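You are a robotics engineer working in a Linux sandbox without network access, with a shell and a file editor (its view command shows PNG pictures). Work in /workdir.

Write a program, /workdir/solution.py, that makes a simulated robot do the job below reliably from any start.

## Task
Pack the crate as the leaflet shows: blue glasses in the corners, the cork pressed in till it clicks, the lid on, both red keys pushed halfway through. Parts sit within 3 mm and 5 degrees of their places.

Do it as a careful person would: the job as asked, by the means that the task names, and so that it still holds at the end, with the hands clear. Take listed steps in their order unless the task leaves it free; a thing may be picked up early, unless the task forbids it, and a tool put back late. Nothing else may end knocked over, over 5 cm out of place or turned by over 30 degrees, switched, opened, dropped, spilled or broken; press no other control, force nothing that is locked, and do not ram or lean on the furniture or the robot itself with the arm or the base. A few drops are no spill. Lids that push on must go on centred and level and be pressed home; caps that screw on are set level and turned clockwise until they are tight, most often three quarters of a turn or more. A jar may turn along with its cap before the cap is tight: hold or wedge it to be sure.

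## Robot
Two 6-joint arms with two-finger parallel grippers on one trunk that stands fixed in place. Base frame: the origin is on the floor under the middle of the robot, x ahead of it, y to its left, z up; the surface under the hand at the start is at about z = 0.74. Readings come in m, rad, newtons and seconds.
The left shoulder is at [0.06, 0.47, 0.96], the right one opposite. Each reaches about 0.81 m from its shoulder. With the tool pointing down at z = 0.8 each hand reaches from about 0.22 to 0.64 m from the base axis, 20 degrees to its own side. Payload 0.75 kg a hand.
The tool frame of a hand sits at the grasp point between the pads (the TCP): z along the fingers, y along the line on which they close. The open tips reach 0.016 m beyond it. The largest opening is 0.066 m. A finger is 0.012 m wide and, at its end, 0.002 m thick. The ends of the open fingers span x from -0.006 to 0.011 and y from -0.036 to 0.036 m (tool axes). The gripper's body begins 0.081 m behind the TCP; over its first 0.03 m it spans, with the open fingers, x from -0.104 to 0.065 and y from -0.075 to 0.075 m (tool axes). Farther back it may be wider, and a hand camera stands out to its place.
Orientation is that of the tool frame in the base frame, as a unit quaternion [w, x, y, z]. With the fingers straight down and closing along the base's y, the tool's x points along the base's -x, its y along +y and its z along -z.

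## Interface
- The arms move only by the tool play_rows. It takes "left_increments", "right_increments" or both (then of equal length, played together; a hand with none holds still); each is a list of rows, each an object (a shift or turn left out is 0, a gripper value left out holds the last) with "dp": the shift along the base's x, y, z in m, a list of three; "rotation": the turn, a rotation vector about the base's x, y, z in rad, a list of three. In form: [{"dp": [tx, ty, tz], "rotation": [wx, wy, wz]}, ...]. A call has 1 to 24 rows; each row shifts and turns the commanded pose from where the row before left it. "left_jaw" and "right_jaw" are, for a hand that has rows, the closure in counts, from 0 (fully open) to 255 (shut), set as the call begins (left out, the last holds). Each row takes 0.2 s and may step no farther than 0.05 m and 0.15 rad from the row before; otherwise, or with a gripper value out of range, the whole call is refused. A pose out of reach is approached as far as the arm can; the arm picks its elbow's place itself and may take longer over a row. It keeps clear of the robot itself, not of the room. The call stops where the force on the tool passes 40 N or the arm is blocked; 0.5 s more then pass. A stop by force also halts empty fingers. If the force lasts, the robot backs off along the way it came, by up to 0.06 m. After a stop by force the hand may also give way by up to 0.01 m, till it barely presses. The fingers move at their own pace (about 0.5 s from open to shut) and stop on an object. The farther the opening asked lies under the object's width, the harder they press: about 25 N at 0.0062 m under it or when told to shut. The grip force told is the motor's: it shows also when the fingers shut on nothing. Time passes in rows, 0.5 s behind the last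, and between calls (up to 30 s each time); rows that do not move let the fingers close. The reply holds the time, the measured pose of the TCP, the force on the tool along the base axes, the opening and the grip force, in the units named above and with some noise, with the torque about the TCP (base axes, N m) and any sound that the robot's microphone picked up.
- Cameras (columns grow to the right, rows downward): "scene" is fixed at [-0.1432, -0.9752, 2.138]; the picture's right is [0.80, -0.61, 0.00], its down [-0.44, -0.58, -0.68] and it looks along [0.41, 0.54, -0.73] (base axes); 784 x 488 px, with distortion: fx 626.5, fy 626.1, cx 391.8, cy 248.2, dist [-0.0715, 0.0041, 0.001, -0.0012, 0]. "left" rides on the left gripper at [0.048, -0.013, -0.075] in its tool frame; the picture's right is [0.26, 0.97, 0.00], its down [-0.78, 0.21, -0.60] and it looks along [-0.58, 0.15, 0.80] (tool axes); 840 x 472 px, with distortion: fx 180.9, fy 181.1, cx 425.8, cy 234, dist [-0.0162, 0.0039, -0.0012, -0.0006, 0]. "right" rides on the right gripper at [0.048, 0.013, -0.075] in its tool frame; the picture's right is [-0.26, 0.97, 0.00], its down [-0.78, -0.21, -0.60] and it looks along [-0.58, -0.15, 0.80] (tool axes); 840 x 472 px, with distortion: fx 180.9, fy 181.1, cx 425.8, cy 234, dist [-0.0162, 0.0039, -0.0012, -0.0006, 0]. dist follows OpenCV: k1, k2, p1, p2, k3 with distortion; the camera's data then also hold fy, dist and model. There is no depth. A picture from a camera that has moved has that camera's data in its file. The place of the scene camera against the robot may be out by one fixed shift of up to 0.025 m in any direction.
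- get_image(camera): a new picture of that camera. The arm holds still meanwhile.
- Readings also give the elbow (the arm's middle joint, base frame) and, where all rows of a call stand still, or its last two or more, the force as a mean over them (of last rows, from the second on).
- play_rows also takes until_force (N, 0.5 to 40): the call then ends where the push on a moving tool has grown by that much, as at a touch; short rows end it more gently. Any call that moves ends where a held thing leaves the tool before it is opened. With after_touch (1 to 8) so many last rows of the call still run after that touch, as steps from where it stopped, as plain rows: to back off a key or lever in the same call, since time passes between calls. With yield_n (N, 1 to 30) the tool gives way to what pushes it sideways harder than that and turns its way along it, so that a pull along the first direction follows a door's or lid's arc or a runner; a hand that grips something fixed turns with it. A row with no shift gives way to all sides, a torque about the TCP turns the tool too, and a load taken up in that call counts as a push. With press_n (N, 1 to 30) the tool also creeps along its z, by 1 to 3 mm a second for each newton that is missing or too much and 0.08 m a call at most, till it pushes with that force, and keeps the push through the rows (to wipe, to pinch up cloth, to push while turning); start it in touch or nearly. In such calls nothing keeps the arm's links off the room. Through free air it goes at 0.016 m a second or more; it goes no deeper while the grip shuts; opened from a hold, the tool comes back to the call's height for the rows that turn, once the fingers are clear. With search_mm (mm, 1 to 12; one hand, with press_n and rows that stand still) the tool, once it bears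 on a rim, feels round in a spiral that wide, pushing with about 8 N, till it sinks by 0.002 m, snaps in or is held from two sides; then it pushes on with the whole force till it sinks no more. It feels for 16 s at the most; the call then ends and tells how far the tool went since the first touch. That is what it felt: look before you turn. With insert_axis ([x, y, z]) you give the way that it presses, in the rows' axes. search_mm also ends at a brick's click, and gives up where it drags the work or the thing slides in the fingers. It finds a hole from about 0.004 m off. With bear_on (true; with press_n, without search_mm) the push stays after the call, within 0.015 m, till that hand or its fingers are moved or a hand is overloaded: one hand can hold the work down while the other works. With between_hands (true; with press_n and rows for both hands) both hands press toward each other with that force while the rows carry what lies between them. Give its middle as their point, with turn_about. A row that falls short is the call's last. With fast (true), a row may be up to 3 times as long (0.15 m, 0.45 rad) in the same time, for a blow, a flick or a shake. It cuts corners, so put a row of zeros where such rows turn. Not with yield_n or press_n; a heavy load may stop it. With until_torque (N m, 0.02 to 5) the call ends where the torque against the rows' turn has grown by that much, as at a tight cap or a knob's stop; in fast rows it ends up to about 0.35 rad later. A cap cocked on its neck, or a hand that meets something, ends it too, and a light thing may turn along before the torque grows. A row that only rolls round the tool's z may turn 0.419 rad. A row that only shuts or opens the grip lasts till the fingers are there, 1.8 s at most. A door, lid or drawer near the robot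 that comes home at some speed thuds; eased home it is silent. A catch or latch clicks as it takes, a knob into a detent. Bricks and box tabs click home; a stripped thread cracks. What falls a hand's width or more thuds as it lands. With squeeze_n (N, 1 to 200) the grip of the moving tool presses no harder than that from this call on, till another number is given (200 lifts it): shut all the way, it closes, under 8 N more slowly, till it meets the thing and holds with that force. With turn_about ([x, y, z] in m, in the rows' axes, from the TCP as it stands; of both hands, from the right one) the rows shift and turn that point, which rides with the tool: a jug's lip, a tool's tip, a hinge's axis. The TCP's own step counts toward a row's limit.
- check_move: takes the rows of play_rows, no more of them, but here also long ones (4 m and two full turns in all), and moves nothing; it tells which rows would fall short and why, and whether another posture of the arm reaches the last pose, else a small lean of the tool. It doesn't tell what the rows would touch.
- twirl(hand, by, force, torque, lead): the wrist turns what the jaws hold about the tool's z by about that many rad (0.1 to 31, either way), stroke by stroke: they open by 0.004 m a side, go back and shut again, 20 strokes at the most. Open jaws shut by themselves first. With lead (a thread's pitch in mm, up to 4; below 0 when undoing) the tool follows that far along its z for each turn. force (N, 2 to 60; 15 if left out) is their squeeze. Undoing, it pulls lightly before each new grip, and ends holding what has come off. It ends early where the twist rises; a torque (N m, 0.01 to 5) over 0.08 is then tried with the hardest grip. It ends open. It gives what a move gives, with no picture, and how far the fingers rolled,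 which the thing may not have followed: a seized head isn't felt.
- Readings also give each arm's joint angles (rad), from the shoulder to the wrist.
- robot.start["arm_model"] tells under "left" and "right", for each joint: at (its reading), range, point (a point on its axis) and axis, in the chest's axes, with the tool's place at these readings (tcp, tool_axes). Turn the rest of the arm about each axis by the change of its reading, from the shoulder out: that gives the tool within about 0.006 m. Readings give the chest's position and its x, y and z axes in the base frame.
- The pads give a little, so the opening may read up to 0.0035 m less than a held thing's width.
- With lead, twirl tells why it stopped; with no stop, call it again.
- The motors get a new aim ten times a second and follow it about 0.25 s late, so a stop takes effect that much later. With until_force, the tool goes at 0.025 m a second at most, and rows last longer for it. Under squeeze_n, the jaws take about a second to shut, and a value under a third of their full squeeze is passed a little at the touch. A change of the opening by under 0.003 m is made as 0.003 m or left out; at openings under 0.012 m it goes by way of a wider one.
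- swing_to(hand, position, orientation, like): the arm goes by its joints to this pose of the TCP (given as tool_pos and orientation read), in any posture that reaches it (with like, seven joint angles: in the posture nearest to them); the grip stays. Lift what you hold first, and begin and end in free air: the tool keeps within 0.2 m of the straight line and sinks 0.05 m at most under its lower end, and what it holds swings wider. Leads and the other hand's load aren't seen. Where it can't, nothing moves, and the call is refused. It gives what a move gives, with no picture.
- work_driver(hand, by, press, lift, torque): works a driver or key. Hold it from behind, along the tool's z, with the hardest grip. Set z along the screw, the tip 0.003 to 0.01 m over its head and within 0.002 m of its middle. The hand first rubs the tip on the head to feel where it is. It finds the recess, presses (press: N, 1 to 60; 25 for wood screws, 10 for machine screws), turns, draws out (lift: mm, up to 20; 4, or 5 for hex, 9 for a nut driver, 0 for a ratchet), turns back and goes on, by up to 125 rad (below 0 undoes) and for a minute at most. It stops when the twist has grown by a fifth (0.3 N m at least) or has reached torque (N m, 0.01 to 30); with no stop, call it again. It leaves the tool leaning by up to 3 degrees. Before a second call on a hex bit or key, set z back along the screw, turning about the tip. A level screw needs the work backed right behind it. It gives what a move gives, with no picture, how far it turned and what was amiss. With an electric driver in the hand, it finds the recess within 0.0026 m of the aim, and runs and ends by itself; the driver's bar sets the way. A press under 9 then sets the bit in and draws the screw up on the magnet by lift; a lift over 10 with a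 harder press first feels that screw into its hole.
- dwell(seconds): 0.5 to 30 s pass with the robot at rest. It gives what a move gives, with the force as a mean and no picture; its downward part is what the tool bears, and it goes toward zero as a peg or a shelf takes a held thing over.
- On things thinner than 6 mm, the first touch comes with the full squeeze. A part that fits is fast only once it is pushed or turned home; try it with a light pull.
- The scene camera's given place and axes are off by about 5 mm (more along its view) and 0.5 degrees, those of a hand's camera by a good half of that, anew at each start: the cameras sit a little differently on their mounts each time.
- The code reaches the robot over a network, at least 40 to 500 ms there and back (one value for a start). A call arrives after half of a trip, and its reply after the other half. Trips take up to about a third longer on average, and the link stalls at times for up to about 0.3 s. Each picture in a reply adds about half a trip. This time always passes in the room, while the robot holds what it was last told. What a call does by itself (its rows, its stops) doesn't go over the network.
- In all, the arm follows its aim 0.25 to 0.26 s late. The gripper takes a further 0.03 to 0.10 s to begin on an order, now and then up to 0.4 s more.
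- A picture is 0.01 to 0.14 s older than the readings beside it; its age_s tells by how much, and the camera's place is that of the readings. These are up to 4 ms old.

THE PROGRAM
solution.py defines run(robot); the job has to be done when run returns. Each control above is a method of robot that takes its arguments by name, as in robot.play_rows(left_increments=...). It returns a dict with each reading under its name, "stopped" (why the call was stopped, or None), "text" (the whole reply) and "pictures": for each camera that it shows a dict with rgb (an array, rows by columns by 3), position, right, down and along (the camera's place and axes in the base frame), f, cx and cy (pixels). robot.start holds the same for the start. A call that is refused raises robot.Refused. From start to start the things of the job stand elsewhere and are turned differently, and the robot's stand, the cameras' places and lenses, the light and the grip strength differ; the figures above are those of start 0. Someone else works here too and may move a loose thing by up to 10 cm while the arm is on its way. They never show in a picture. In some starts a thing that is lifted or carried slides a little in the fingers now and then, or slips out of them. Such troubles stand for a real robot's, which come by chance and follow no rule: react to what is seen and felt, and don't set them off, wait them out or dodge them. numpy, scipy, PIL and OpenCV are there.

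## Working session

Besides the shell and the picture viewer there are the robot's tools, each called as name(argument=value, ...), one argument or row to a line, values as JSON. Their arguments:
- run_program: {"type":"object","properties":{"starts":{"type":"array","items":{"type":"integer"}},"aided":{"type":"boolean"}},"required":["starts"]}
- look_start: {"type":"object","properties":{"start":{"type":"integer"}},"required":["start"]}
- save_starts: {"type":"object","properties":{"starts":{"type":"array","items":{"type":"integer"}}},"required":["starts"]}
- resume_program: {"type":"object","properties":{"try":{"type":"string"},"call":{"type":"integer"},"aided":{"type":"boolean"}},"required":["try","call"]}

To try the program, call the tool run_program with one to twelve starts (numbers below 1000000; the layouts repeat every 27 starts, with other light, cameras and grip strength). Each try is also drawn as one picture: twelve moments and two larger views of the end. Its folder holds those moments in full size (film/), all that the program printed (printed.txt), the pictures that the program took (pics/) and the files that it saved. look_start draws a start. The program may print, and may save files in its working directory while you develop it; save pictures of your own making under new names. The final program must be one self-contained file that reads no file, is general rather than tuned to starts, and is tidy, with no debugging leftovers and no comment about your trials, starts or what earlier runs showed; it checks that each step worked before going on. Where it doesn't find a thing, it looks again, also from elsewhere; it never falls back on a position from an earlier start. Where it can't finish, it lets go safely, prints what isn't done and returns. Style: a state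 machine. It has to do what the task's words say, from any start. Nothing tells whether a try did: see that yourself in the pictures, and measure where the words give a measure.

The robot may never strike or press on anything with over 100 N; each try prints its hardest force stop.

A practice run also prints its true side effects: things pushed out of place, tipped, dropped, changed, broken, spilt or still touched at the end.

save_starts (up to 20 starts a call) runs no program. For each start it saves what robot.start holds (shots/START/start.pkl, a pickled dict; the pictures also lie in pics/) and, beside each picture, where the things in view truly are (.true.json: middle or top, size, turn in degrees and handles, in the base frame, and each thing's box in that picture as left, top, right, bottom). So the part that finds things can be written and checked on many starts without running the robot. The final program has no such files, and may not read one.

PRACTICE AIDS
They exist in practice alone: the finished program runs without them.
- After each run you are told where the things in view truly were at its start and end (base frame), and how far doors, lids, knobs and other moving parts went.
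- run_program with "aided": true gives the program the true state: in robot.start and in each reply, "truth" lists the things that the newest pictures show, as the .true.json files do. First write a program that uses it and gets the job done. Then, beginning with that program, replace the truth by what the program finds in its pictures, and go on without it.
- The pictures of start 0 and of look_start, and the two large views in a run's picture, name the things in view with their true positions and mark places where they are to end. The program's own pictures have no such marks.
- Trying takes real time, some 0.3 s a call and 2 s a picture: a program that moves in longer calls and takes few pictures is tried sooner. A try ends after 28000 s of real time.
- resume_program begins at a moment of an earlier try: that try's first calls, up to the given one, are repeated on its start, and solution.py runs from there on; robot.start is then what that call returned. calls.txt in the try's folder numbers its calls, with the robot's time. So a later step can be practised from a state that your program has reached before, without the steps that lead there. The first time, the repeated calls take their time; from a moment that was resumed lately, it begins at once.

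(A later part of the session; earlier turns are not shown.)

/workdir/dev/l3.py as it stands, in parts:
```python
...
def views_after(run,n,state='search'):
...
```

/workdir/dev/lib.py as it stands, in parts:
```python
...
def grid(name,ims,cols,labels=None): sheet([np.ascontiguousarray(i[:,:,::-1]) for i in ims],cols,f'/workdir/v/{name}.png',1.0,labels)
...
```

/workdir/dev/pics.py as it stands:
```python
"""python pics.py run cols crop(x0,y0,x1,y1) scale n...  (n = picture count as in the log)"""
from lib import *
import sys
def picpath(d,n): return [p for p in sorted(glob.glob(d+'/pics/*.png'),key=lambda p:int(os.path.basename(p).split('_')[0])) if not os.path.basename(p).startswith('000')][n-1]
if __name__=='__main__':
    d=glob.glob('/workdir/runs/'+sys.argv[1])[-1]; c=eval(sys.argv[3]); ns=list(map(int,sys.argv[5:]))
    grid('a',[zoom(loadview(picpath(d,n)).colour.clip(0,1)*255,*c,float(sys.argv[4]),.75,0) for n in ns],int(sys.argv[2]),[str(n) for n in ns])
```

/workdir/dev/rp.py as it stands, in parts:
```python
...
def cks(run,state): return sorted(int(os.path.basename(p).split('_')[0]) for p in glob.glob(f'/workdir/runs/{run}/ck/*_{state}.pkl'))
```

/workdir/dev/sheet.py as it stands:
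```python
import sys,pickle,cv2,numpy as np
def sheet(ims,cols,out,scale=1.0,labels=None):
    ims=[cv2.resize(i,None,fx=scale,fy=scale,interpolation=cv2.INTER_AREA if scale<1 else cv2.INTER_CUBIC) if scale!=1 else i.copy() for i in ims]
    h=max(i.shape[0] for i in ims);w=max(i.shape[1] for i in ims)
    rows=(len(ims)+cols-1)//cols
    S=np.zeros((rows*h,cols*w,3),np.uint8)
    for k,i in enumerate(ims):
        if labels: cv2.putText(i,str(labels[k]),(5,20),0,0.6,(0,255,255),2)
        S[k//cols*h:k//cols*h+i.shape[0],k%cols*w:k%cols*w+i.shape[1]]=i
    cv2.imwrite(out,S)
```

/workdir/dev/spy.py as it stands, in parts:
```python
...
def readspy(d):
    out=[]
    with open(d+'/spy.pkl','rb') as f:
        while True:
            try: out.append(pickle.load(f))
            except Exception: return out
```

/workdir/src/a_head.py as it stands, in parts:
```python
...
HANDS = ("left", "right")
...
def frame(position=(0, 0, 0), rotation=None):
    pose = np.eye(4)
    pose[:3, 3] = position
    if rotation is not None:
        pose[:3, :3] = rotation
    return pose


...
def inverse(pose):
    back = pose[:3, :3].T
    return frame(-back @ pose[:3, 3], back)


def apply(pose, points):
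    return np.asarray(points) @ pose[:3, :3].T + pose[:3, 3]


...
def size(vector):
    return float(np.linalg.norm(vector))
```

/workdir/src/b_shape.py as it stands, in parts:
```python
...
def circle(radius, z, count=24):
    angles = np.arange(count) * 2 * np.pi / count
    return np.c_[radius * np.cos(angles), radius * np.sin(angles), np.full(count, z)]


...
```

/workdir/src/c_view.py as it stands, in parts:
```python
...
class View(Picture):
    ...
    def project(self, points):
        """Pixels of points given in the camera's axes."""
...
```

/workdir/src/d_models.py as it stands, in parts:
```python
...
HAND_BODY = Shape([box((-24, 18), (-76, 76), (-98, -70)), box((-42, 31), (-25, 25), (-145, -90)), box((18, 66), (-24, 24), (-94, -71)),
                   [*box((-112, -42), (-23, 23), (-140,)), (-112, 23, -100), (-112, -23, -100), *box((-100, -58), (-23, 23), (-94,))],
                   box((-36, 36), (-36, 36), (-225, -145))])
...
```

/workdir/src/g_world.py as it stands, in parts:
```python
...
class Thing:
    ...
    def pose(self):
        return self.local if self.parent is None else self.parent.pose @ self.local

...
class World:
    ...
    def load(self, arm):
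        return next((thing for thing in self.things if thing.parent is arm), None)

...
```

```bash
cd /workdir && cat src/c_view.py | sed -n 1,260p
```

```text
# ---------------------------------------------------------------- pictures


Tint = namedtuple("Tint", "hue width saturation value")


class Picture:
    """Colours, and the fields that are worked out from them."""

    def __init__(self, colour):
        self.colour = colour

    def sample(self, pixels, image=None):
        """Colours at an array of rows by columns of pixels."""
        pixels = pixels.astype(np.float32)
        image = self.colour if image is None else image
        return cv2.remap(image, pixels[..., 0], pixels[..., 1], cv2.INTER_LINEAR, borderMode=cv2.BORDER_REPLICATE)

    @lru_cache(maxsize=12)
    def stain(self, tint):
        """How much each pixel has a tint, from 0 to 1."""
        hue, saturation, value = cv2.split(cv2.cvtColor(self.colour, cv2.COLOR_RGB2HSV))
        match = np.minimum.reduce([(tint.width - abs(wrap(hue - tint.hue, 360))) / (0.4 * tint.width),
                                   (saturation - tint.saturation) / 0.12, (value - tint.value) / 0.04])
        return (match + 0.5).clip(0, 1).astype(np.float32)

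    @lru_cache(maxsize=40)
    def grain(self, blur):
        """The direction of the picture's edges as a doubled angle, blurred."""
        if blur:
            return cv2.GaussianBlur(self.grain(0), (0, 0), blur) * max(1.0, 0.8 * blur)
        level = cv2.transform(self.colour, np.array([[1 / 3, 1 / 3, 1 / 3, 0.12]]))
        dx, dy = (cv2.Sobel(self.colour, -1, *order, scale=1 / 8) for order in ((1, 0), (0, 1)))
        xx, yy, xy = (cv2.transform(both, np.ones((1, 3))) for both in (dx * dx, dy * dy, dx * dy))
        return np.dstack([xx - yy, 2 * xy]) / (xx + yy + (0.05 * level) ** 2)[..., None]


class View(Picture):
    """A picture with its lens. `pose` is the camera's place, as well as it is known."""

    def __init__(self, data):
        self.rgb = np.asarray(data["rgb"])
        self.focal = np.array([data["f"], data.get("fy", data["f"])], float)
        self.centre = np.array([data["cx"], data["cy"]], float)
        self.lens = np.array(data.get("dist", np.zeros(5)), float)
        u, _, v = np.linalg.svd(np.array([data["right"], data["down"], data["along"]], float).T)
        self.pose = frame(data["position"], u @ v)
        self.limits = np.array(self.rgb.shape[1::-1]) - 1
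        self.screens = []
        super().__init__(self._balanced())

    def _balanced(self):
        """The picture scaled so that the room's grey is neutral and 0.5 bright."""
        colour = self.rgb.astype(np.float32)
        few = colour[::6, ::6].reshape(-1, 3)
        grey = np.ones(3)
        for spread in (0.3, 0.2, 0.12):
            scaled = few / grey * grey.mean()
            top = scaled.max(1) + 1
            plain = scaled[top - scaled.min(1) < spread * top]
            if len(plain) > 50:
                light = plain.sum(1)
                low, high = np.percentile(light, (60, 90))
                grey = plain[(light >= low) & (light <= high)].mean(0) * grey / grey.mean()
        return cv2.GaussianBlur(colour * (0.5 / grey).astype(np.float32), (0, 0), 0.6)

    def project(self, points):
        """Pixels of points given in the camera's axes."""
        depth = np.maximum(points[..., 2], 1e-4)
        x, y = (points[..., 0] / depth).clip(-4, 4), (points[..., 1] / depth).clip(-4, 4)
        k1, k2, p1, p2, k3 = self.lens.tolist()
        r2 = x * x + y * y
        radial = 1 + r2 * (k1 + r2 * (k2 + r2 * k3))
        u = x * radial + 2 * p1 * x * y + p2 * (r2 + 2 * x * x)
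        v = y * radial + p1 * (r2 + 2 * y * y) + 2 * p2 * x * y
        return np.stack([u * float(self.focal[0]) + float(self.centre[0]), v * float(self.focal[1]) + float(self.centre[1])], -1)

    def pixels(self, points):
        """Pixels of points given in the room's axes."""
        return self.project(apply(inverse(self.pose), points))

    def rays(self, pixels):
        """Lines of sight in the camera's axes."""
        matrix = np.array([[self.focal[0], 0, self.centre[0]], [0, self.focal[1], self.centre[1]], [0, 0, 1]])
        pixels = np.asarray(pixels, float).reshape(-1, 1, 2)
        plain = cv2.undistortPointsIter(pixels, matrix, self.lens, None, None, (3, 30, 1e-8))[:, 0]
        return np.c_[plain, np.ones(len(plain))]

    def on_level(self, pixels, height):
        """Where lines of sight meet a level plane."""
        rays = self.rays(pixels) @ self.pose[:3, :3].T
        return self.pose[:3, 3] + rays * (height - self.pose[2, 3]) / np.minimum(rays[:, 2:], -1e-6)

    def shows(self, points, others=()):
        """Which points, in the camera's axes, lie in the picture and not behind the hands or other shapes."""
        pixels = self.project(points)
        good = (points[:, 2] > 0.01) & (pixels >= 3).all(1) & (pixels <= self.limits - 3).all(1)
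        for shapes, margin in ((self.screens, 1.2 * MM), (others, -0.25 * MM)):
            for shape, pose in shapes:
                back = inverse(pose)
                good[good] = ~shape.hides(back[:3, 3], apply(back, points[good]), margin)
        return good


class Trace:
    """Points along the visible edges of a shape in one view, and the picture's edges near them."""

    def __init__(self, view, shape, seen, others=(), spacing=5.0):
        """`seen` is the shape's pose in the camera's axes; `others` are shapes with such poses."""
        self.view, self.shape = view, shape
        eye = inverse(seen)[:3, 3]
        edges = shape.outline(eye)
        lengths = np.linalg.norm(edges[:, 1] - edges[:, 0], axis=1)
        ranges = np.linalg.norm(edges.mean(1) - eye, axis=1)
        counts = np.clip(np.round(lengths / ranges * view.focal[0] / spacing), lengths > 0, 40).astype(int)
        index = np.repeat(np.arange(len(edges)), counts)
        share = (np.arange(len(index)) - (np.cumsum(counts) - counts)[index] + 0.5) / counts[index]
        points = edges[index, 0] + share[:, None] * (edges[index, 1] - edges[index, 0])
        good = view.shows(apply(seen, points), others)
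        if shape.opaque:
            good[good] = ~shape.hides(eye, points[good], -0.25 * MM)
        self.index, self.share, self.points = index[good], share[good], points[good]
        self.ahead = self.points + 0.5 * MM * unit(edges[self.index, 1] - edges[self.index, 0])
        self.count = len(self.points)

    def locate(self, seen):
        self.origin = self.view.project(apply(seen, self.points))
        self.tangent = unit(self.view.project(apply(seen, self.ahead)) - self.origin)
        self.normal = self.tangent[:, ::-1] * (1, -1)

    def scores(self, poses, blur):
        """How well the picture's edges run along the points, for many poses at once."""
        pixels = self.view.project(spread_out(poses, np.r_[self.points, self.ahead]))
        origin = pixels[:, :self.count]
        along = unit(pixels[:, self.count:] - origin)
        grain = self.view.sample(origin, self.view.grain(blur))
        match = grain[..., 0] * (along[..., 1] ** 2 - along[..., 0] ** 2) - grain[..., 1] * 2 * along[..., 0] * along[..., 1]
        return (match.clip(-0.2, 0.8) * ((origin > 0) & (origin < self.view.limits)).all(2)).mean(1)

    def search(self, seen, reach):
        """Finds the steps of colour that lie across each point, within reach."""
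        self.locate(seen)
        offsets = np.arange(-reach - 1.5, reach + 1.6, 0.5)
        line = self.origin[:, None] + offsets[:, None] * self.normal[:, None]
        profile = sum(self.view.sample(line + k * self.tangent[:, None]) for k in (-1.5, -0.5, 0.5, 1.5)) / 4
        slope = np.linalg.norm(profile[:, 2:] - profile[:, :-2], axis=2)
        before, here, after = slope[:, :-2], slope[:, 1:-1], slope[:, 2:]
        strength = here / (profile[:, 2:-2].mean(2) + 0.12)
        strength = np.where((here >= before) & (here > after), strength**2 / (strength**2 + 0.07**2), 0)
        spots = offsets[2:-2] + 0.25 * (before - after) / np.minimum(before - 2 * here + after, -1e-9)
        best = np.argsort(-strength, axis=1)[:, :6]
        self.spots = np.take_along_axis(spots, best, 1).clip(-reach - 1, reach + 1)
        self.strength = np.take_along_axis(strength, best, 1)
        self.strength[self.strength < 0.08] = 0
        self.weight = np.ones(self.count)
        for a, b in cKDTree(self.origin).query_pairs(3.5):
            gap = abs((self.origin[a] - self.origin[b]) @ self.normal[a])
            if self.index[a] != self.index[b] and 0.4 < gap < 2.2 and abs(self.tangent[a] @ self.tangent[b]) > 0.9:
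                self.weight[[a, b]] = 0.15

    def offsets(self, seen):
        return ((self.view.project(apply(seen, self.points)) - self.origin) * self.normal).sum(1)

    def pull(self, offsets, width):
        """For each point, how far the likely step lies from it, and how sure that is."""
        gaps = self.spots - offsets[:, None]
        odds = self.strength * np.exp(-0.5 * (gaps / width) ** 2)
        total = odds.sum(1)
        return (odds * gaps).sum(1) / (total + 1e-9), self.weight * total / (total + 0.15)


class Patch:
    """Points that should have a shape's tint in one view, and points round it that should not."""

    def __init__(self, view, shape, tint, seen, others=()):
        self.view, self.image = view, view.stain(tint)
        inner, outer = shape.cloud
        eye = inverse(seen)[:3, 3]
        outer = outer[~shape.hides(eye, eye + 3 * (outer - eye), 0.006 * size(eye))][:70]
        self.inner, self.outer = (points[view.shows(apply(seen, points), others)] for points in (inner, outer))
        self.share = len(self.inner) / len(inner)

    def means(self, poses):
        """The mean tint inside and outside, for many poses at once."""
        return [self.view.sample(self.view.project(spread_out(poses, points)), self.image).mean(1)
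                if len(points) > 3 else np.zeros(len(poses)) for points in (self.inner, self.outer)]


def spread_out(poses, points):
    """The points under each of many poses."""
    return (points @ poses[:, :3, :3].transpose(0, 2, 1) + poses[:, None, :3, 3]).astype(np.float32)


def hunt(sights, spread, tint=None, count=500):
    """Searches for the six numbers x at which shapes best match pictures; gives a few, best first.

    A sight is (view, shape, outer, inner, others): the shape's pose in the camera's axes is outer x inner.
    """
    random = np.random.default_rng(count)
    traces = [(Trace(view, shape, outer @ inner, others, 9.0), outer, inner) for view, shape, outer, inner, others in sights]
    traces = [entry for entry in traces if entry[0].count >= 3]
    patches = [(Patch(view, shape, tint, outer @ inner, others), outer, inner) for view, shape, outer, inner, others in sights if tint]
    steps = random.normal(size=(2 * count, 6)) * spread
    steps[0] = 0
    for blur, shrink, colour in ((4, 0.35, 0.6), (2.5, 0.17, 0.4), (1.6, 0.08, 0.3), (1.1, 0, 0.2)):
        moves = np.tile(np.eye(4), (len(steps), 1, 1))
        moves[:, :3, :3], moves[:, :3, 3] = Rotation.from_rotvec(steps[:, 3:]).as_matrix(), steps[:, :3]
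        score = -0.002 * ((steps / spread) ** 2).sum(1)
        for trace, outer, inner in traces:
            score += trace.scores(outer @ moves @ inner, blur) * trace.count / sum(t.count for t, _, _ in traces)
        for patch, outer, inner in patches:
            inside, outside = patch.means(outer @ moves @ inner)
            score += colour * (inside - 0.7 * outside) * patch.share / (sum(p.share for p, _, _ in patches) + 1e-6)
        best = steps[np.argsort(-score)[:count // 20]]
        steps = np.r_[best, best[random.integers(len(best), size=count)] + random.normal(size=(count, 6)) * spread * shrink]
    return best


class Fit:
    """Fits numbers, each with a prior spread about zero, so that shapes lie on a picture's edges.

    `scene(x)` lists (view, shape, pose in that camera's axes, other shapes that may hide it).
    """

    def __init__(self, scene, spread, start=None):
        self.scene, self.spread = scene, np.array(spread, float)
        self.x = np.zeros(len(self.spread)) if start is None else np.array(start, float)
        self.support, self.count, self.supports = 0.0, 0, []
        self.covariance = np.diag(self.spread**2)

    def refine(self, reaches=(6, 3)):
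        for reach in reaches:
            parts = self.scene(self.x)
            traces = [Trace(view, shape, seen, others) for view, shape, seen, others in parts]
            used = [k for k, trace in enumerate(traces) if trace.count >= 3]
            if not used:
                self.support, self.count, self.supports, self.traces = 0.0, 0, [0.0] * len(parts), traces
                return self
            for k in used:
                traces[k].search(parts[k][2], reach)

            def offsets(x):
                now = self.scene(x)
                return [traces[k].offsets(now[k][2]) for k in used]

            base = np.concatenate(offsets(self.x))
            slopes = np.array([(np.concatenate(offsets(self.x + step)) - base) * 100 for step in np.diag(self.spread) / 100]).T
            for width in np.geomspace(max(reach / 2, 0.8), max(reach / 8, 0.6), 7):
                pulls = [traces[k].pull(offset, width) for k, offset in zip(used, offsets(self.x))]
                gaps, weights = (np.concatenate(part) for part in zip(*pulls))
                weighted = slopes.T * weights / (1.5 * width) ** 2
                normal = weighted @ slopes + np.eye(len(self.x))
                self.x = self.x + self.spread * np.linalg.solve(normal, weighted @ gaps - self.x / self.spread)
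        self.covariance = np.linalg.inv(normal) * np.outer(self.spread, self.spread)
        self.supports = [0.0] * len(parts)
        for k, (_, weight) in zip(used, pulls):
            self.supports[k] = weight.sum() / traces[k].weight.sum()
        self.traces, self.count = traces, len(weights)
        self.support = weights.sum() / sum(traces[k].weight.sum() for k in used)
        return self
```

```bash
cd /workdir && ls runs/018_start60 | head; sed -n 380,396p runs/018_start60/calls.txt | cut -c1-260; sed -n 160,170p runs/018_start60/log.txt | cut -c1-220; cat dev/spy.py dev/rp.py
```

```text
calls.txt
ck
film
film.png
log.txt
pics
printed.txt
solution.py
spy.pkl
380 774.8 s play_rows
381 780.5 s play_rows
382 784.6 s play_rows
383 787.1 s play_rows
384 788.1 s swing_to
385 790.0 s play_rows
386 791.5 s play_rows
387 793.0 s play_rows
388 794.5 s play_rows
389 796.0 s play_rows
390 797.6 s play_rows
391 799.1 s play_rows
392 801.7 s play_rows
393 803.8 s play_rows
394 804.7 s swing_to
395 806.9 s play_rows
396 808.2 s play_rows
 368  90  744   track key 0.76 0.66 tint 1.0 33 [-2.2 -0.3 -0.6] [-3.0 2.1 -1.4]
 368  90  744   track key 0.71 0.61 tint 0.98 76 [0.4 0.2 -0.6] [0.0 0.6 1.3]
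 368  90  744   track cork 0.69 0.59 tint 0.85 85 [0.2 0.5 -0.4] [-1.2 -1.1 0.0]
 368  90  744   track blue glass 0.57 0.49 tint 0.93 387 [-0.0 1.3 0.7] [2.9 3.3 -0.9]
 368  90  744 take blue glass left 11.7 [532.9 20.6 758.1] lean 30 stretch 0.534 to [270.0 -260.0 740.0]
 372  91  762   track blue glass 0.48 0.47 tint 0.88 122 [0.8 0.2 -1.4] [0.4 0.3 2.1]
 374  92  764   track blue glass 0.6 0.46 tint 0.89 296 [-0.4 -0.7 0.8] [-1.2 0.7 -0.7]
 378  92  770   shut [0.2 -0.2 0.5 0.2 -0.2 0.0] opening 40.6 [-2.6 2.6 2.9]
 384  92  788 trouble: the left arm fell short
 386  92  792 trouble: there is no free way for the left hand
 387  92  793 trouble: there is no free way for the left hand
import pickle,numpy as np
class Spy:
    """wraps robot, logs every call to spy.pkl (without pictures)"""
    def __init__(s,robot):
        s.r=robot; s.start=robot.start; s.Refused=robot.Refused; s.f=open('spy.pkl','wb'); s.last=robot.start; s.n=0; s.pics=0; s.truth=None
        s.put('start',{},robot.start)
    def put(s,name,k,r):
        pickle.dump((name,k,{a:b for a,b in r.items() if a!='pictures'}),s.f); s.f.flush()
    def note(s,tag,**k): s.put('note',{'tag':tag},k)
    def __getattr__(s,name):
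        f=getattr(s.r,name)
        def call(**k):
            r=f(**k); s.n+=1; s.pics+=name=='get_image'; s.put(name,k,r)
            if name!='get_image': s.last=r
            elif r.get('truth'): s.truth=r['truth']
            return r
        return call
def readspy(d):
    out=[]
    with open(d+'/spy.pkl','rb') as f:
        while True:
            try: out.append(pickle.load(f))
            except Exception: return out
"""replay: job,robot=resume('013_start5',283,'check')"""
from lib import *
import lib; lib.note=lambda *w:print(*w) if os.environ.get('V') else 0
from pics import picpath
_src=open('/workdir/dev/x3.py').read(); exec(_src[_src.index('def _save'):_src.index('def run(')],globals())
class Replay:
    class Refused(Exception): pass
    def __init__(s,d,n):
        s.d=d; s.L=readspy(d); s.first=int(open(d+'/log.txt').read(4)) if 0 else 0; s.n=n; s.truth=None
        s.off=len(open(d+'/calls.txt').read().strip().split('\n'))-(len(s.L)-1)
        s.start={**s.L[0][2],'pictures':{h:s.pic(f'{d}/pics/000_{h}') for h in HANDS if os.path.exists(f'{d}/pics/000_{h}.png')}}
    def pic(s,p):
        d=json.load(open(p+'.json')); d['rgb']=cv2.imread(p+'.png')[:,:,::-1].copy(); return d
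    def __getattr__(s,name):
        if name.startswith('_'): raise AttributeError(name)
        def call(**k):
            s.n+=1; i=s.n-s.off
            if i>=len(s.L): raise StopIteration('end of record')
            nm,kk,r=s.L[i]
            if nm!=name: raise StopIteration(f'diverged at {s.n}: {name} vs {nm}')
            if name=='get_image':
                s.pics=sum(x[0]=='get_image' for x in s.L[:i+1]); r={**r,'pictures':{k['camera']:s.pic(picpath(s.d,s.pics)[:-4])}}; s.truth=r.get('truth')
            return r
        return call
def resume(run,n,state):
    d='/workdir/runs/'+run; robot=Replay(d,n); job,st=_load(f'{d}/ck/{n}_{state}.pkl',robot); globals()['note']=(lambda *w:print(robot.n,*w)) if os.environ.get('V') else (lambda *w:0); return job,robot
def cks(run,state): return sorted(int(os.path.basename(p).split('_')[0]) for p in glob.glob(f'/workdir/runs/{run}/ck/*_{state}.pkl'))
```

```bash
cd /workdir/dev && cat > z1.py <<'E'
from rp import *
L=readspy('/workdir/runs/018_start60')
np.set_printoptions(precision=3,suppress=True,linewidth=200)
for i in range(379,385):
    nm,k,r=L[i]
    print(i,nm,len(k.get('left_increments',[])),r['left_tool_pos'],r['left_joint angles'],r['left_elbow'],r['left_force'],r['stopped'])
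print(L[383][2]['text'][:900])
print(L[382][2]['text'][:400])
E
python z1.py
```

```text
379 play_rows 7 [0.5197, 0.0514, 0.7926] [0.737, 0.864, 0.0, 1.183, 0.01, 0.635, 0.091] [0.2579, 0.291, 1.1089] [2.9, -2.0, -2.8] None
380 play_rows 7 [0.5161, 0.05, 0.9036] [0.737, 0.707, 0.0, 1.087, 0.031, 0.894, 0.065] [0.2381, 0.309, 1.15] [-0.3, 1.0, -2.7] None
381 play_rows 24 [0.4181, -0.125, 0.9203] [1.075, 0.867, 0.0, 0.833, -0.234, 0.744, -1.438] [0.1869, 0.2348, 1.108] [-3.0, 4.7, -0.9] None
382 play_rows 17 [0.2844, -0.2338, 0.9237] [1.326, 0.993, 0.0, 0.688, -0.449, 0.579, -2.538] [0.1289, 0.1941, 1.0739] [-0.6, 6.0, -0.4] None
383 play_rows 9 [0.296, -0.2431, 0.871] [1.323, 1.098, 0.0, 0.719, -0.759, 0.407, -2.201] [0.1319, 0.185, 1.0439] [-5.5, 21.9, 32.0] None
384 swing_to 0 [0.2957, -0.2436, 0.8722] [1.323, 1.096, 0.0, 0.716, -0.75, 0.407, -2.206] [0.1319, 0.185, 1.0439] [-0.3, 1.3, 5.9] None
time: 787.1
left_tool_pos: [0.296, -0.2431, 0.871]
left_orientation: [0.253, 0.772, -0.394, 0.43]
left_force: [-5.5, 21.9, 32.0]
left_wrist_torque: [4.73, 3.19, -1.05]
left_grip_width: 0.0406
left_finger_force: 25.2
left_joint angles: [1.323, 1.098, 0.0, 0.719, -0.759, 0.407, -2.201]
left_elbow: [0.1319, 0.185, 1.0439]
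right_tool_pos: [0.387, -0.4516, 0.9853]
right_orientation: [0.111, 0.017, 0.994, 0.002]
right_force: [0.8, 0.6, -0.5]
right_wrist_torque: [-0.05, 0.01, -0.01]
right_grip_width: 0.0655
right_finger_force: 0.0
right_joint angles: [0.065, -0.208, 0.0, 2.068, -0.016, 1.061, 0.105]
right_elbow: [0.0559, -0.4699, 1.2661]
left joints allow a turn about the tool's z of: [0.873, 0.0]
chest position: [0.0001, -0.0, 0.9601]
chest axes: [[1.0, 0.0, 0.0], [0.0, 1.0, 0.0], [0.0, 0.0, 1.0]]
time: 784.6
left_tool_pos: [0.2844, -0.2338, 0.9237]
left_orientation: [0.234, 0.784, -0.421, 0.392]
left_force: [-0.6, 6.0, -0.4]
left_wrist_torque: [0.06, 0.0, 0.06]
left_grip_width: 0.0406
left_finger_force: 24.4
left_joint angles: [1.326, 0.993, 0.0, 0.688, -0.449, 0.579, -2.538]
left_elbow: [0.1289, 0.1941, 1.0739]
right_tool_pos: [0.387, -0.4516, 0.9852]
right_orientation: [0.11, 0.017, 0.99
```

```bash
cd /workdir && ls runs/018_start60/film; python - <<'E'
import cv2,glob
fs=sorted(glob.glob('/workdir/runs/018_start60/film/*'))
print([ (f.split('/')[-1], cv2.imread(f).shape) for f in fs if f.endswith('png') or f.endswith('jpg')][-4:])
E
```

```text
00_0s.png
01_29s.png
02_58s.png
03_99s.png
04_131s.png
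05_187s.png
06_237s.png
07_298s.png
08_369s.png
09_518s.png
10_641s.png
11_818s.png
[('08_369s.png', (400, 640, 3)), ('09_518s.png', (400, 640, 3)), ('10_641s.png', (400, 640, 3)), ('11_818s.png', (400, 640, 3))]
```

View /workdir/runs/018_start60/film.png

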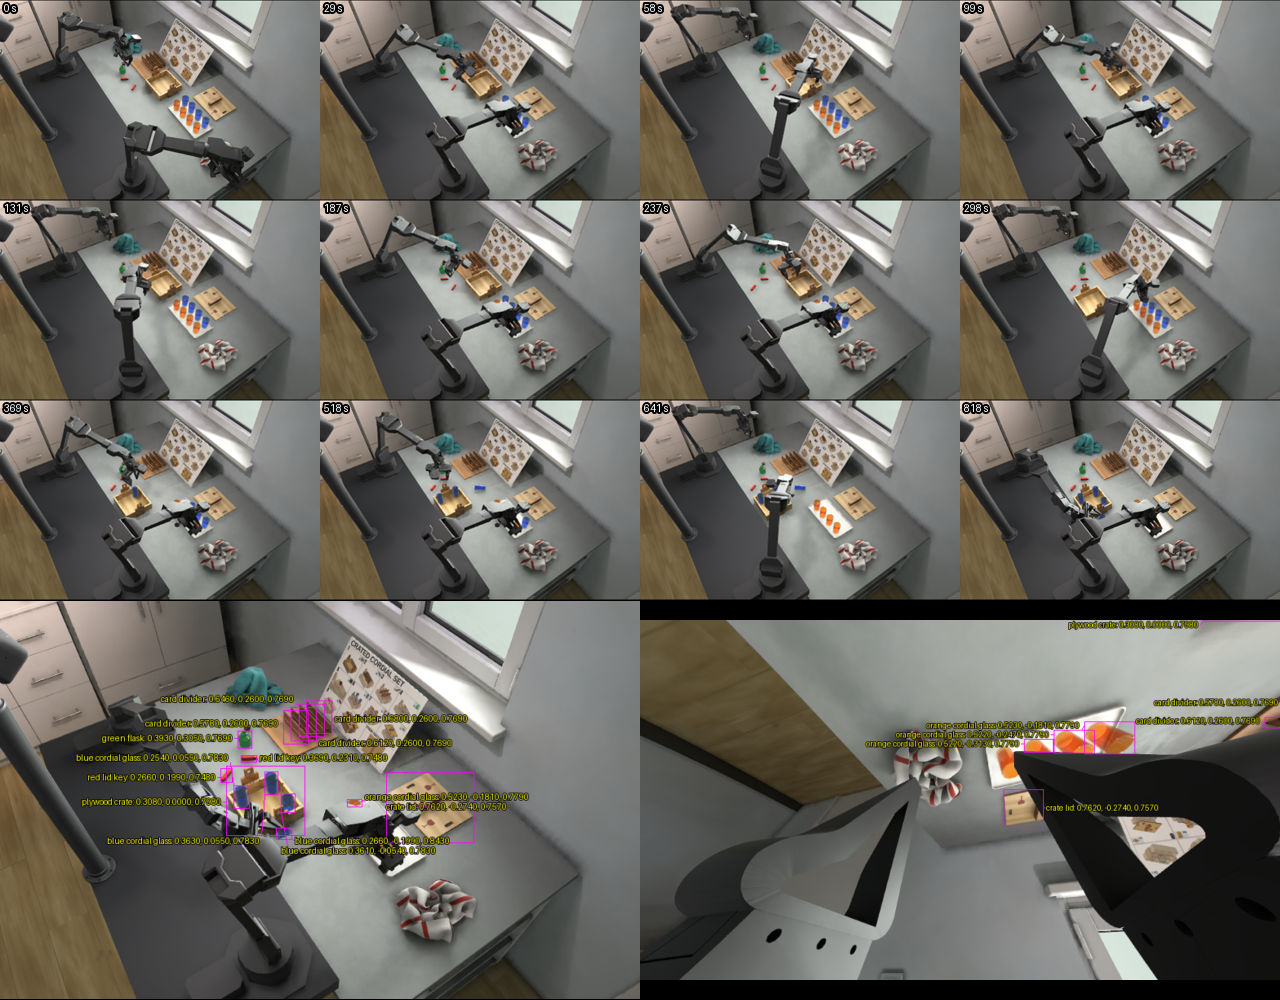

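```bash
cd /workdir/dev && cat ../src/d_models.py | sed -n 60,119p; cat > z2.py <<'E'
from rp import *
np.set_printoptions(precision=3,suppress=True,linewidth=200)
pts=[];big=[]
for d in sorted(glob.glob('/workdir/runs/01[2-8]_*')):
    if not os.path.exists(d+'/spy.pkl'): continue
    for i,(nm,k,r) in enumerate(readspy(d)):
        if nm not in('play_rows','swing_to'): continue
        for h in HANDS:
            q=r[h+'_orientation']; T=frame(r[h+'_tool_pos'],Rotation.from_quat(np.roll(q,-1)).as_matrix())
            f=size(np.array(r[h+'_force']))
            P=apply(T,HAND_BODY.vertices)
            if f>18: big.append((d[-11:],i,h,round(f),T[:3,3],np.array(r[h+'_wrist_torque'])))
            elif not(d.endswith('018_start60') and i>380): pts.append(P)
P=np.concatenate(pts)
for z0 in np.arange(.76,1.1,.04):
    print('z %.2f'%z0,[('%.3f'%P[s,0].min() if (s:=(P[:,2]>z0)&(P[:,2]<z0+.04)&(P[:,1]>y0)&(P[:,1]<y0+.1)).any() else '-') for y0 in np.arange(-.4,.39,.1)])
for b in big: print(*b)
E
python z2.py | tail -50
```

```text
             for x, y, z in ((4, -27, 6), (6, -20, 8), (6, 20, 8), (4, 27, 6))]
    return Shape([np.concatenate(loops)], stack(*loops))


def leaflet_shape():
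    """Origin at the middle of its foot; it leans back along its x axis."""
    sheet = [(height * np.sin(0.5), y, 1 + height * np.cos(0.5)) for y, height in ((-210, 0), (210, 0), (210, 297), (-210, 297))]
    return Shape([sheet + [(145, y, z) for y in (-210, 210) for z in (0, 260)]], loop(sheet))


def joined(parts):
    """One shape of several, each with a pose."""
    return Shape([apply(pose, corners) / MM for shape, pose in parts for corners in shape.corners],
                 np.concatenate([apply(pose, shape.edges) / MM for shape, pose in parts]))


CRATE, RACK, LID, KEY, LEAFLET = crate_shape(), rack_shape(), lid_shape(), key_shape(), leaflet_shape()
TRAY = Shape([box((70 * a, 73 * a), (-140, 140), (0, 12)) for a in (-1, 1)] + [box((-73, 73), (137 * a, 140 * a), (0, 12)) for a in (-1, 1)]
             + [box((-73, 73), (-140, 140), (0, TRAY_FLOOR))])
SLOTS_UP, SLOTS_DOWN = divider_shape(True), divider_shape(False)
FLASK = Round([[(23.3, 0), (23.3, 34.5), (12.4, 46)], [(12.4, 46), (12.4, 57.2)]], [(23.3, 0), (23.3, 34.5), (12.4, 57.2), (9.4, 57.2)])
CORKED = Round([[(23.3, 0), (23.3, 34.5), (12.4, 46)], [(12.4, 46), (12.4, 69.2)]], [(23.3, 0), (23.3, 34.5), (12.4, 57.2), (12.4, 69.2)])
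CORK = Round([[(8, 0), (8.8, 8)], [(12.4, 8), (12.4, 20)]], [(8, 0), (12.4, 8), (12.4, 20)])
GLASS = Round([[(18, 0), (21.2, 70)]], [(21.2, 70), (18.9, 70), (15, 7.8), (18, 0)], opaque=False)

FINGER_POINTS = np.array([
    (10.8, -0.3, 14.8), (-1.1, -0.4, 15.1), (-23.7, 5.7, -48.4), (8.5, 1.8, 14.7), (19.3, 24.2, -38.4), (2.3, 1.5, -2.5),
    (-16.6, 6.6, -56.0), (10.4, 5.6, -43.8), (15.0, 7.1, -56.0), (18.8, 7.8, -59.0), (18.8, 7.8, -70.4), (19.2, 25.9, -59.1),
    (19.0, 26.1, -70.4), (-18.1, 7.1, -60.0), (-18.1, 7.0, -70.5), (12.0, 7.6, -62.3), (0.2, 7.4, -62.3), (-11.4, 7.2, -62.3)])
KNUCKLE = np.array([(24 + 6.5 * np.cos(a), y, -52.5 + 7 * np.sin(a)) for a in np.arange(10) * np.pi / 5 for y in (7, 26.5)])
BLADE = np.array([*box((-1.5, 11), (0, 2), (15.5,)), (21.5, 5, -38), (21.5, 25, -38), (-26, 6, -50), *box((-32,), (9, 26), (-52,)),
                  *box((-22, 21), (8, 26), (-72,))])
PAD = np.array([5, 0, 12]) * MM
HAND_BODY = Shape([box((-24, 18), (-76, 76), (-98, -70)), box((-42, 31), (-25, 25), (-145, -90)), box((18, 66), (-24, 24), (-94, -71)),
                   [*box((-112, -42), (-23, 23), (-140,)), (-112, 23, -100), (-112, -23, -100), *box((-100, -58), (-23, 23), (-94,))],
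                   box((-36, 36), (-36, 36), (-225, -145))])


def both_fingers(points, opening):
    """The points of the finger on the +y side, and their mirror image, at an opening in metres."""
    points = np.asarray(points, float) + (0, opening / MM / 2, 0)
    return [points, points * (1, -1, 1)]


def finger_marks(points=FINGER_POINTS):
    """The fingers' edges and screw holes that their own camera sees."""
    edges = [points[[a, b]] for a, b in ((0, 1), (1, 2), (3, 4), (5, 6), (5, 7), (6, 8), (9, 10), (11, 12), (13, 14))]
    return edges + [edge for centre in points[15:] for edge in loop(centre + circle(1.15, 0, 6)[:, [0, 2, 1]])]


@lru_cache(maxsize=None)
def fingers(millimetres):
    """Both fingers at an opening, as solids."""
    return Shape(both_fingers(BLADE, millimetres * MM) + both_fingers(KNUCKLE, millimetres * MM))


def marked_fingers(opening, points=FINGER_POINTS):
    """Both fingers at an opening, with the marks by which the camera's mounting is measured."""
    solids = both_fingers(KNUCKLE * (0.95, 1, 1), opening) + both_fingers(box((-17, 19), (8.6, 25), (-70, -60)), opening)
    return Shape(solids, np.concatenate(both_fingers(finger_marks(points), opening)))
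z 0.76 ['0.623', '0.593', '0.550', '-', '-', '0.258', '0.279', '0.304']
z 0.80 ['0.608', '0.247', '0.253', '0.194', '0.194', '0.204', '0.224', '0.272']
z 0.84 ['0.377', '0.245', '0.184', '0.140', '0.143', '0.156', '0.220', '0.220']
z 0.88 ['0.377', '0.244', '0.024', '0.083', '0.141', '0.156', '0.220', '0.220']
z 0.92 ['0.378', '0.040', '0.024', '0.070', '0.141', '0.119', '0.225', '0.214']
z 0.96 ['0.240', '0.061', '0.013', '0.049', '0.102', '0.107', '0.143', '0.214']
z 1.00 ['0.223', '0.043', '-0.036', '-0.007', '0.100', '0.104', '0.130', '0.217']
z 1.04 ['0.241', '0.112', '-0.035', '0.001', '0.068', '0.144', '0.211', '0.217']
z 1.08 ['0.238', '0.091', '0.014', '0.076', '0.119', '0.185', '0.236', '0.230']
/013_start4 272 left 19 [0.316 0.001 0.828] [-0.04  0.04  0.  ]
/013_start4 274 left 27 [0.316 0.001 0.827] [-0.07  0.01  0.03]
/013_start4 276 left 28 [0.316 0.002 0.826] [-0.15  0.01  0.07]
/013_start5 253 left 24 [0.307 0.003 0.823] [-0.01  0.06  0.06]
/013_start5 255 left 26 [0.307 0.003 0.822] [0.   0.03 0.03]
018_start60 383 left 39 [ 0.296 -0.243  0.871] [ 4.73  3.19 -1.05]
```

```bash
cd /workdir && python - <<'E'
import cv2,pickle,numpy as np
im=cv2.imread('runs/018_start60/film/11_818s.png')
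cv2.imwrite('v/a.png',cv2.resize(im[110:330,60:340],None,fx=4,fy=4,interpolation=cv2.INTER_CUBIC))
s=pickle.load(open('shots/0/start.pkl','rb'))
m=s['arm_model']['left']
print(type(m), m.keys() if isinstance(m,dict) else '')
for j in (m['joints'] if 'joints' in m else []): print(j['range'])
E
cd dev; cat > z1.py <<'E'
from rp import *
L=readspy('/workdir/runs/018_start60')
np.set_printoptions(precision=3,suppress=True,linewidth=200)
for i in range(391,403):
    nm,k,r=L[i]
    print(i,nm,len(k.get('left_increments',[])),r['left_tool_pos'],r['left_joint angles'],r['left_force'],r['left_wrist_torque'],r['stopped'])
E
python z1.py
```

```text
<class 'dict'> dict_keys(['at', 'range', 'point', 'axis', 'slides', 'tcp', 'tool_axes'])
391 play_rows 0 [0.2925, -0.2449, 0.9286] [1.325, 1.026, 0.0, 0.663, -0.565, 0.497, -2.402] [-0.4, -1.5, -1.5] [-0.03, -0.03, -0.02] None
392 play_rows 9 [0.2783, -0.1761, 0.9232] [1.44, 0.967, 0.0, 0.735, -0.899, 1.014, -1.841] [0.7, -9.2, -2.1] [-0.06, 0.03, -0.07] None
393 play_rows 12 [0.2806, -0.1729, 0.8605] [1.44, 1.045, 0.0, 0.796, -0.983, 0.949, -1.693] [0.4, -1.9, -0.1] [0.08, 0.03, 0.1] None
394 swing_to 0 [0.2801, -0.1732, 0.8592] [1.44, 1.045, 0.0, 0.799, -0.981, 0.946, -1.691] [-0.3, 0.2, -1.2] [-0.06, 0.0, -0.04] None
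395 play_rows 7 [0.2761, -0.1755, 0.9234] [1.442, 0.963, 0.0, 0.733, -0.88, 1.021, -1.85] [0.1, 1.8, -2.8] [-0.07, -0.03, -0.09] None
396 play_rows 3 [0.281, -0.1738, 0.9239] [1.438, 0.963, 0.0, 0.742, -0.909, 1.019, -1.827] [-0.8, 4.2, -0.9] [-0.02, -0.07, 0.0] None
397 play_rows 10 [0.2824, -0.1727, 0.8599] [1.438, 1.044, 0.0, 0.805, -0.991, 0.942, -1.681] [0.7, -1.5, 0.9] [0.09, 0.04, 0.1] None
398 swing_to 0 [0.2819, -0.1724, 0.8594] [1.438, 1.044, 0.0, 0.806, -0.99, 0.942, -1.681] [-1.0, 3.7, -0.9] [-0.04, 0.03, -0.08] None
399 play_rows 7 [0.2789, -0.1734, 0.9222] [1.44, 0.958, 0.0, 0.752, -0.897, 1.012, -1.831] [-0.2, 0.2, -3.8] [-0.07, -0.02, -0.09] None
400 play_rows 5 [0.2793, -0.175, 0.9248] [1.442, 0.97, 0.0, 0.723, -0.899, 1.03, -1.843] [-1.1, 8.5, -0.2] [-0.05, 0.02, -0.08] None
401 play_rows 10 [0.2811, -0.1735, 0.8598] [1.44, 1.052, 0.0, 0.785, -0.977, 0.955, -1.698] [0.8, -1.3, 1.1] [0.08, 0.03, 0.08] None
402 swing_to 0 [0.2806, -0.1732, 0.8589] [1.44, 1.052, 0.0, 0.785, -0.974, 0.956, -1.7] [-1.0, 5.0, -1.2] [-0.07, 0.0, -0.08] None
```

View /workdir/v/a.png

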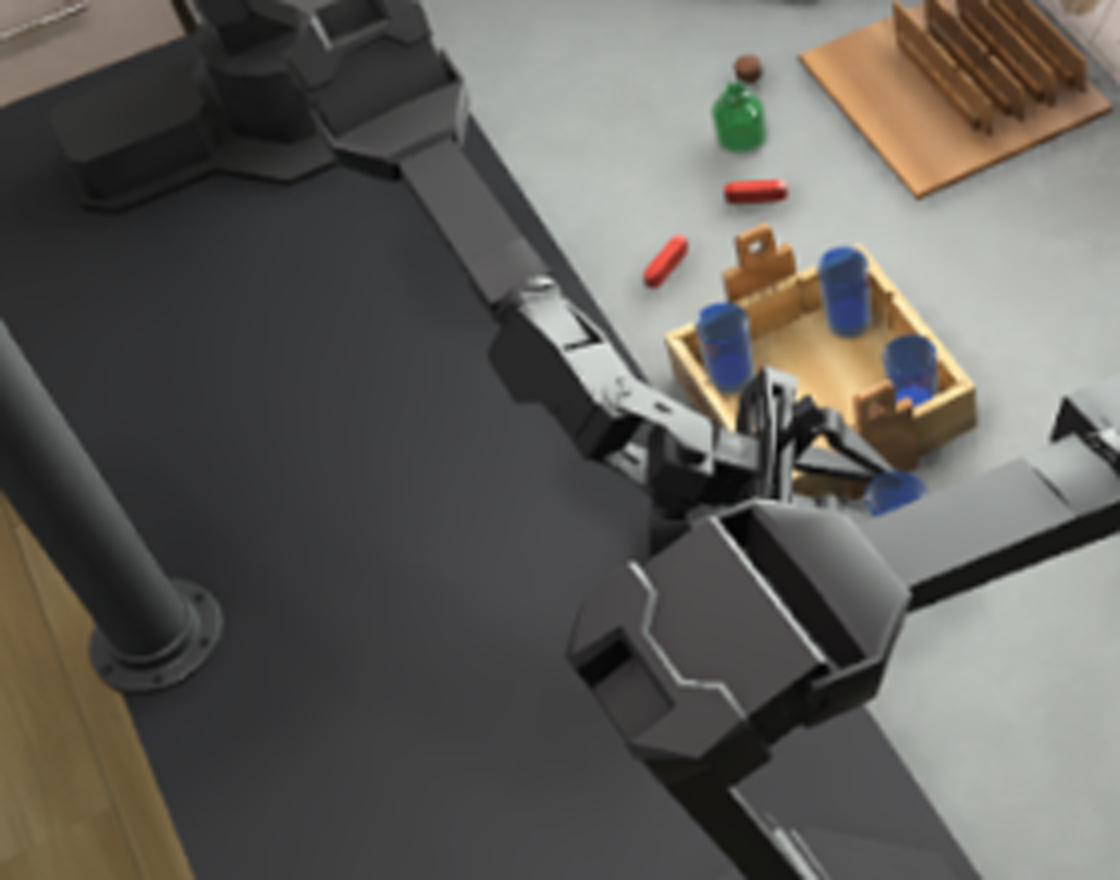

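```bash
cd /workdir/dev && cat l3.py | head -30; grep -n "def overlay" -A14 lib.py; grep -n "def grid" -A8 lib.py
```

```text
from rp import *
import rp,sys
np.set_printoptions(precision=1,suppress=True,linewidth=200)
def views_after(run,n,state='search'):
    job,robot=resume(run,n,state); views=[]
    for a in job.arms: a.gentle=False
    L=robot.L; i=n-robot.off+1
    nxt=min([int(os.path.basename(p).split('_')[0]) for p in glob.glob(f'/workdir/runs/{run}/ck/*.pkl') if int(os.path.basename(p).split('_')[0])>n]+[10**6])
    while robot.n<nxt and i<len(L):
        nm,k,r=L[i]; i+=1
        if nm=='get_image': views.append(job.pilot.look(job.arms[HANDS.index(k['camera'])]))
        else:
            robot.n+=1
            for a in job.arms:
                if a.hand+'_tool_pos' in r: a._read(r)
    return job,robot,views
if __name__=='__main__':
  for run,n in (('017_start51',400),('017_start51',517),('017_start51',539),('017_start51',579),('017_start46',190)):
    job,robot,views=views_after(run,n); w=job.world
    w.things=[t for t in w.things if not isinstance(t.parent,Arm)]
    print(run,n,len(views),[ (t['name'],t['centre'],t['yaw'],t['tilt']) for t in robot.truth if t['tilt'] not in(0,180)])
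    t0=time.time()
    job.scout.take_stock(views); job.scout.find_missing(job.todo,views); print('missing',{k.name:c for k,c in w.missing(job.todo).items()},time.time()-t0)
    job.scout.find_fallen(job.todo,views); print('missing',{k.name:c for k,c in w.missing(job.todo).items()},time.time()-t0)
    try:
        job.choose(); p=job.plan; print('PLAN',p.cost,p.arm.hand,p.thing.kind.name,p.thing.middle,p.goal[:3,3],tilt_of(p.goal)/DEG,bool(p.place),time.time()-t0)
    except Trouble as e: print('TROUBLE',e)
9:def overlay(view,parts,s=3,crop=None,gamma=.7,pad=20,maxw=None):
10-    pts=[]
11-    for shape,seen,*o in parts:
12-        t=Trace(view,shape,seen,o[0] if o else (),spacing=3)
13-        if t.count: pts.append(view.project(apply(seen,t.points)))
14-    P=np.concatenate(pts) if pts else np.array([[420.,230]])
15-    if crop is None:
16-        a=np.maximum(P.min(0)-pad,0).astype(int); b=np.minimum(P.max(0)+pad,view.limits+1).astype(int); crop=(*a,*b)
17-    if maxw: s=min(maxw/(crop[2]-crop[0]),maxw*.75/(crop[3]-crop[1]))
18-    im=zoom((view.colour.clip(0,1)*255),*crop,s,gamma,0)
19-    for k,p in enumerate(pts):
20-        for q in p: cv2.circle(im,tuple(np.round(((q-crop[:2]+.5)*s-.5)*16).astype(int)),14,[(255,0,255),(0,255,255),(0,255,0),(255,255,0),(255,255,255)][k%5],-1,cv2.LINE_AA,4)
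21-    return im
22-def grid(name,ims,cols,labels=None): sheet([np.ascontiguousarray(i[:,:,::-1]) for i in ims],cols,f'/workdir/v/{name}.png',1.0,labels)
23-def fitdims(build,D,items,free=None,reaches=(4,3,2,2),mk=lambda a:Shape(*a),psp=None):
22:def grid(name,ims,cols,labels=None): sheet([np.ascontiguousarray(i[:,:,::-1]) for i in ims],cols,f'/workdir/v/{name}.png',1.0,labels)
23-def fitdims(build,D,items,free=None,reaches=(4,3,2,2),mk=lambda a:Shape(*a),psp=None):
24-    """items: list of [view,seen]; refines seen and dims jointly"""
25-    D=dict(D); free=free or list(D); psp=np.r_[[.005]*3,[3*DEG]*3] if psp is None else psp
26-    for reach in reaches:
27-        S=mk(build(**D)); Sd=[mk(build(**{**D,k:D[k]+.05})) for k in free]
28-        H=np.eye(len(free))/3.**2; g=np.zeros(len(free)); sup=[]
29-        for it in items:
30-            v,seen=it[:2]; oth=it[2] if len(it)>2 else ()
```

```bash
cd /workdir/dev && cat > z3.py <<'E'
from l3 import *
run='017_start42'
print(cks(run,'inspect'),cks(run,'check')[:6])
views=[]
for n in cks(run,'inspect')[:1]: views+=views_after(run,n,'inspect')[2]
for n in cks(run,'check')[4:8]: views+=views_after(run,n,'check')[2]
ims=[]
for v in views[:6]:
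    im=(v.colour.clip(0,1)**.6*255).astype(np.uint8).copy()
    for (x,z),c in (((.19,.833),(255,0,255)),((.17,.74),(0,255,255)),((.17,.833),(0,255,0))):
        P=np.array([(x,y,z) for y in np.arange(-.7,.7,.02)]); S=apply(inverse(v.pose),P); S=S[S[:,2]>.02]
        for q in v.project(S): cv2.circle(im,tuple(np.round(q).astype(int)),1,c,-1)
    ims.append(im); print(v.pose[:3,3]*1000)
grid('a',ims,2)
E
python z3.py
```

```text
[587] [114, 152, 192, 232, 274, 321]
[285.9 -50.9 989.8]
[284.4  44.2 989.7]
[354.   57.5 899.8]
[  96.7 -135.6  913.9]
[275.   33.5 930. ]
[ 421.1 -268.3  916.3]
```

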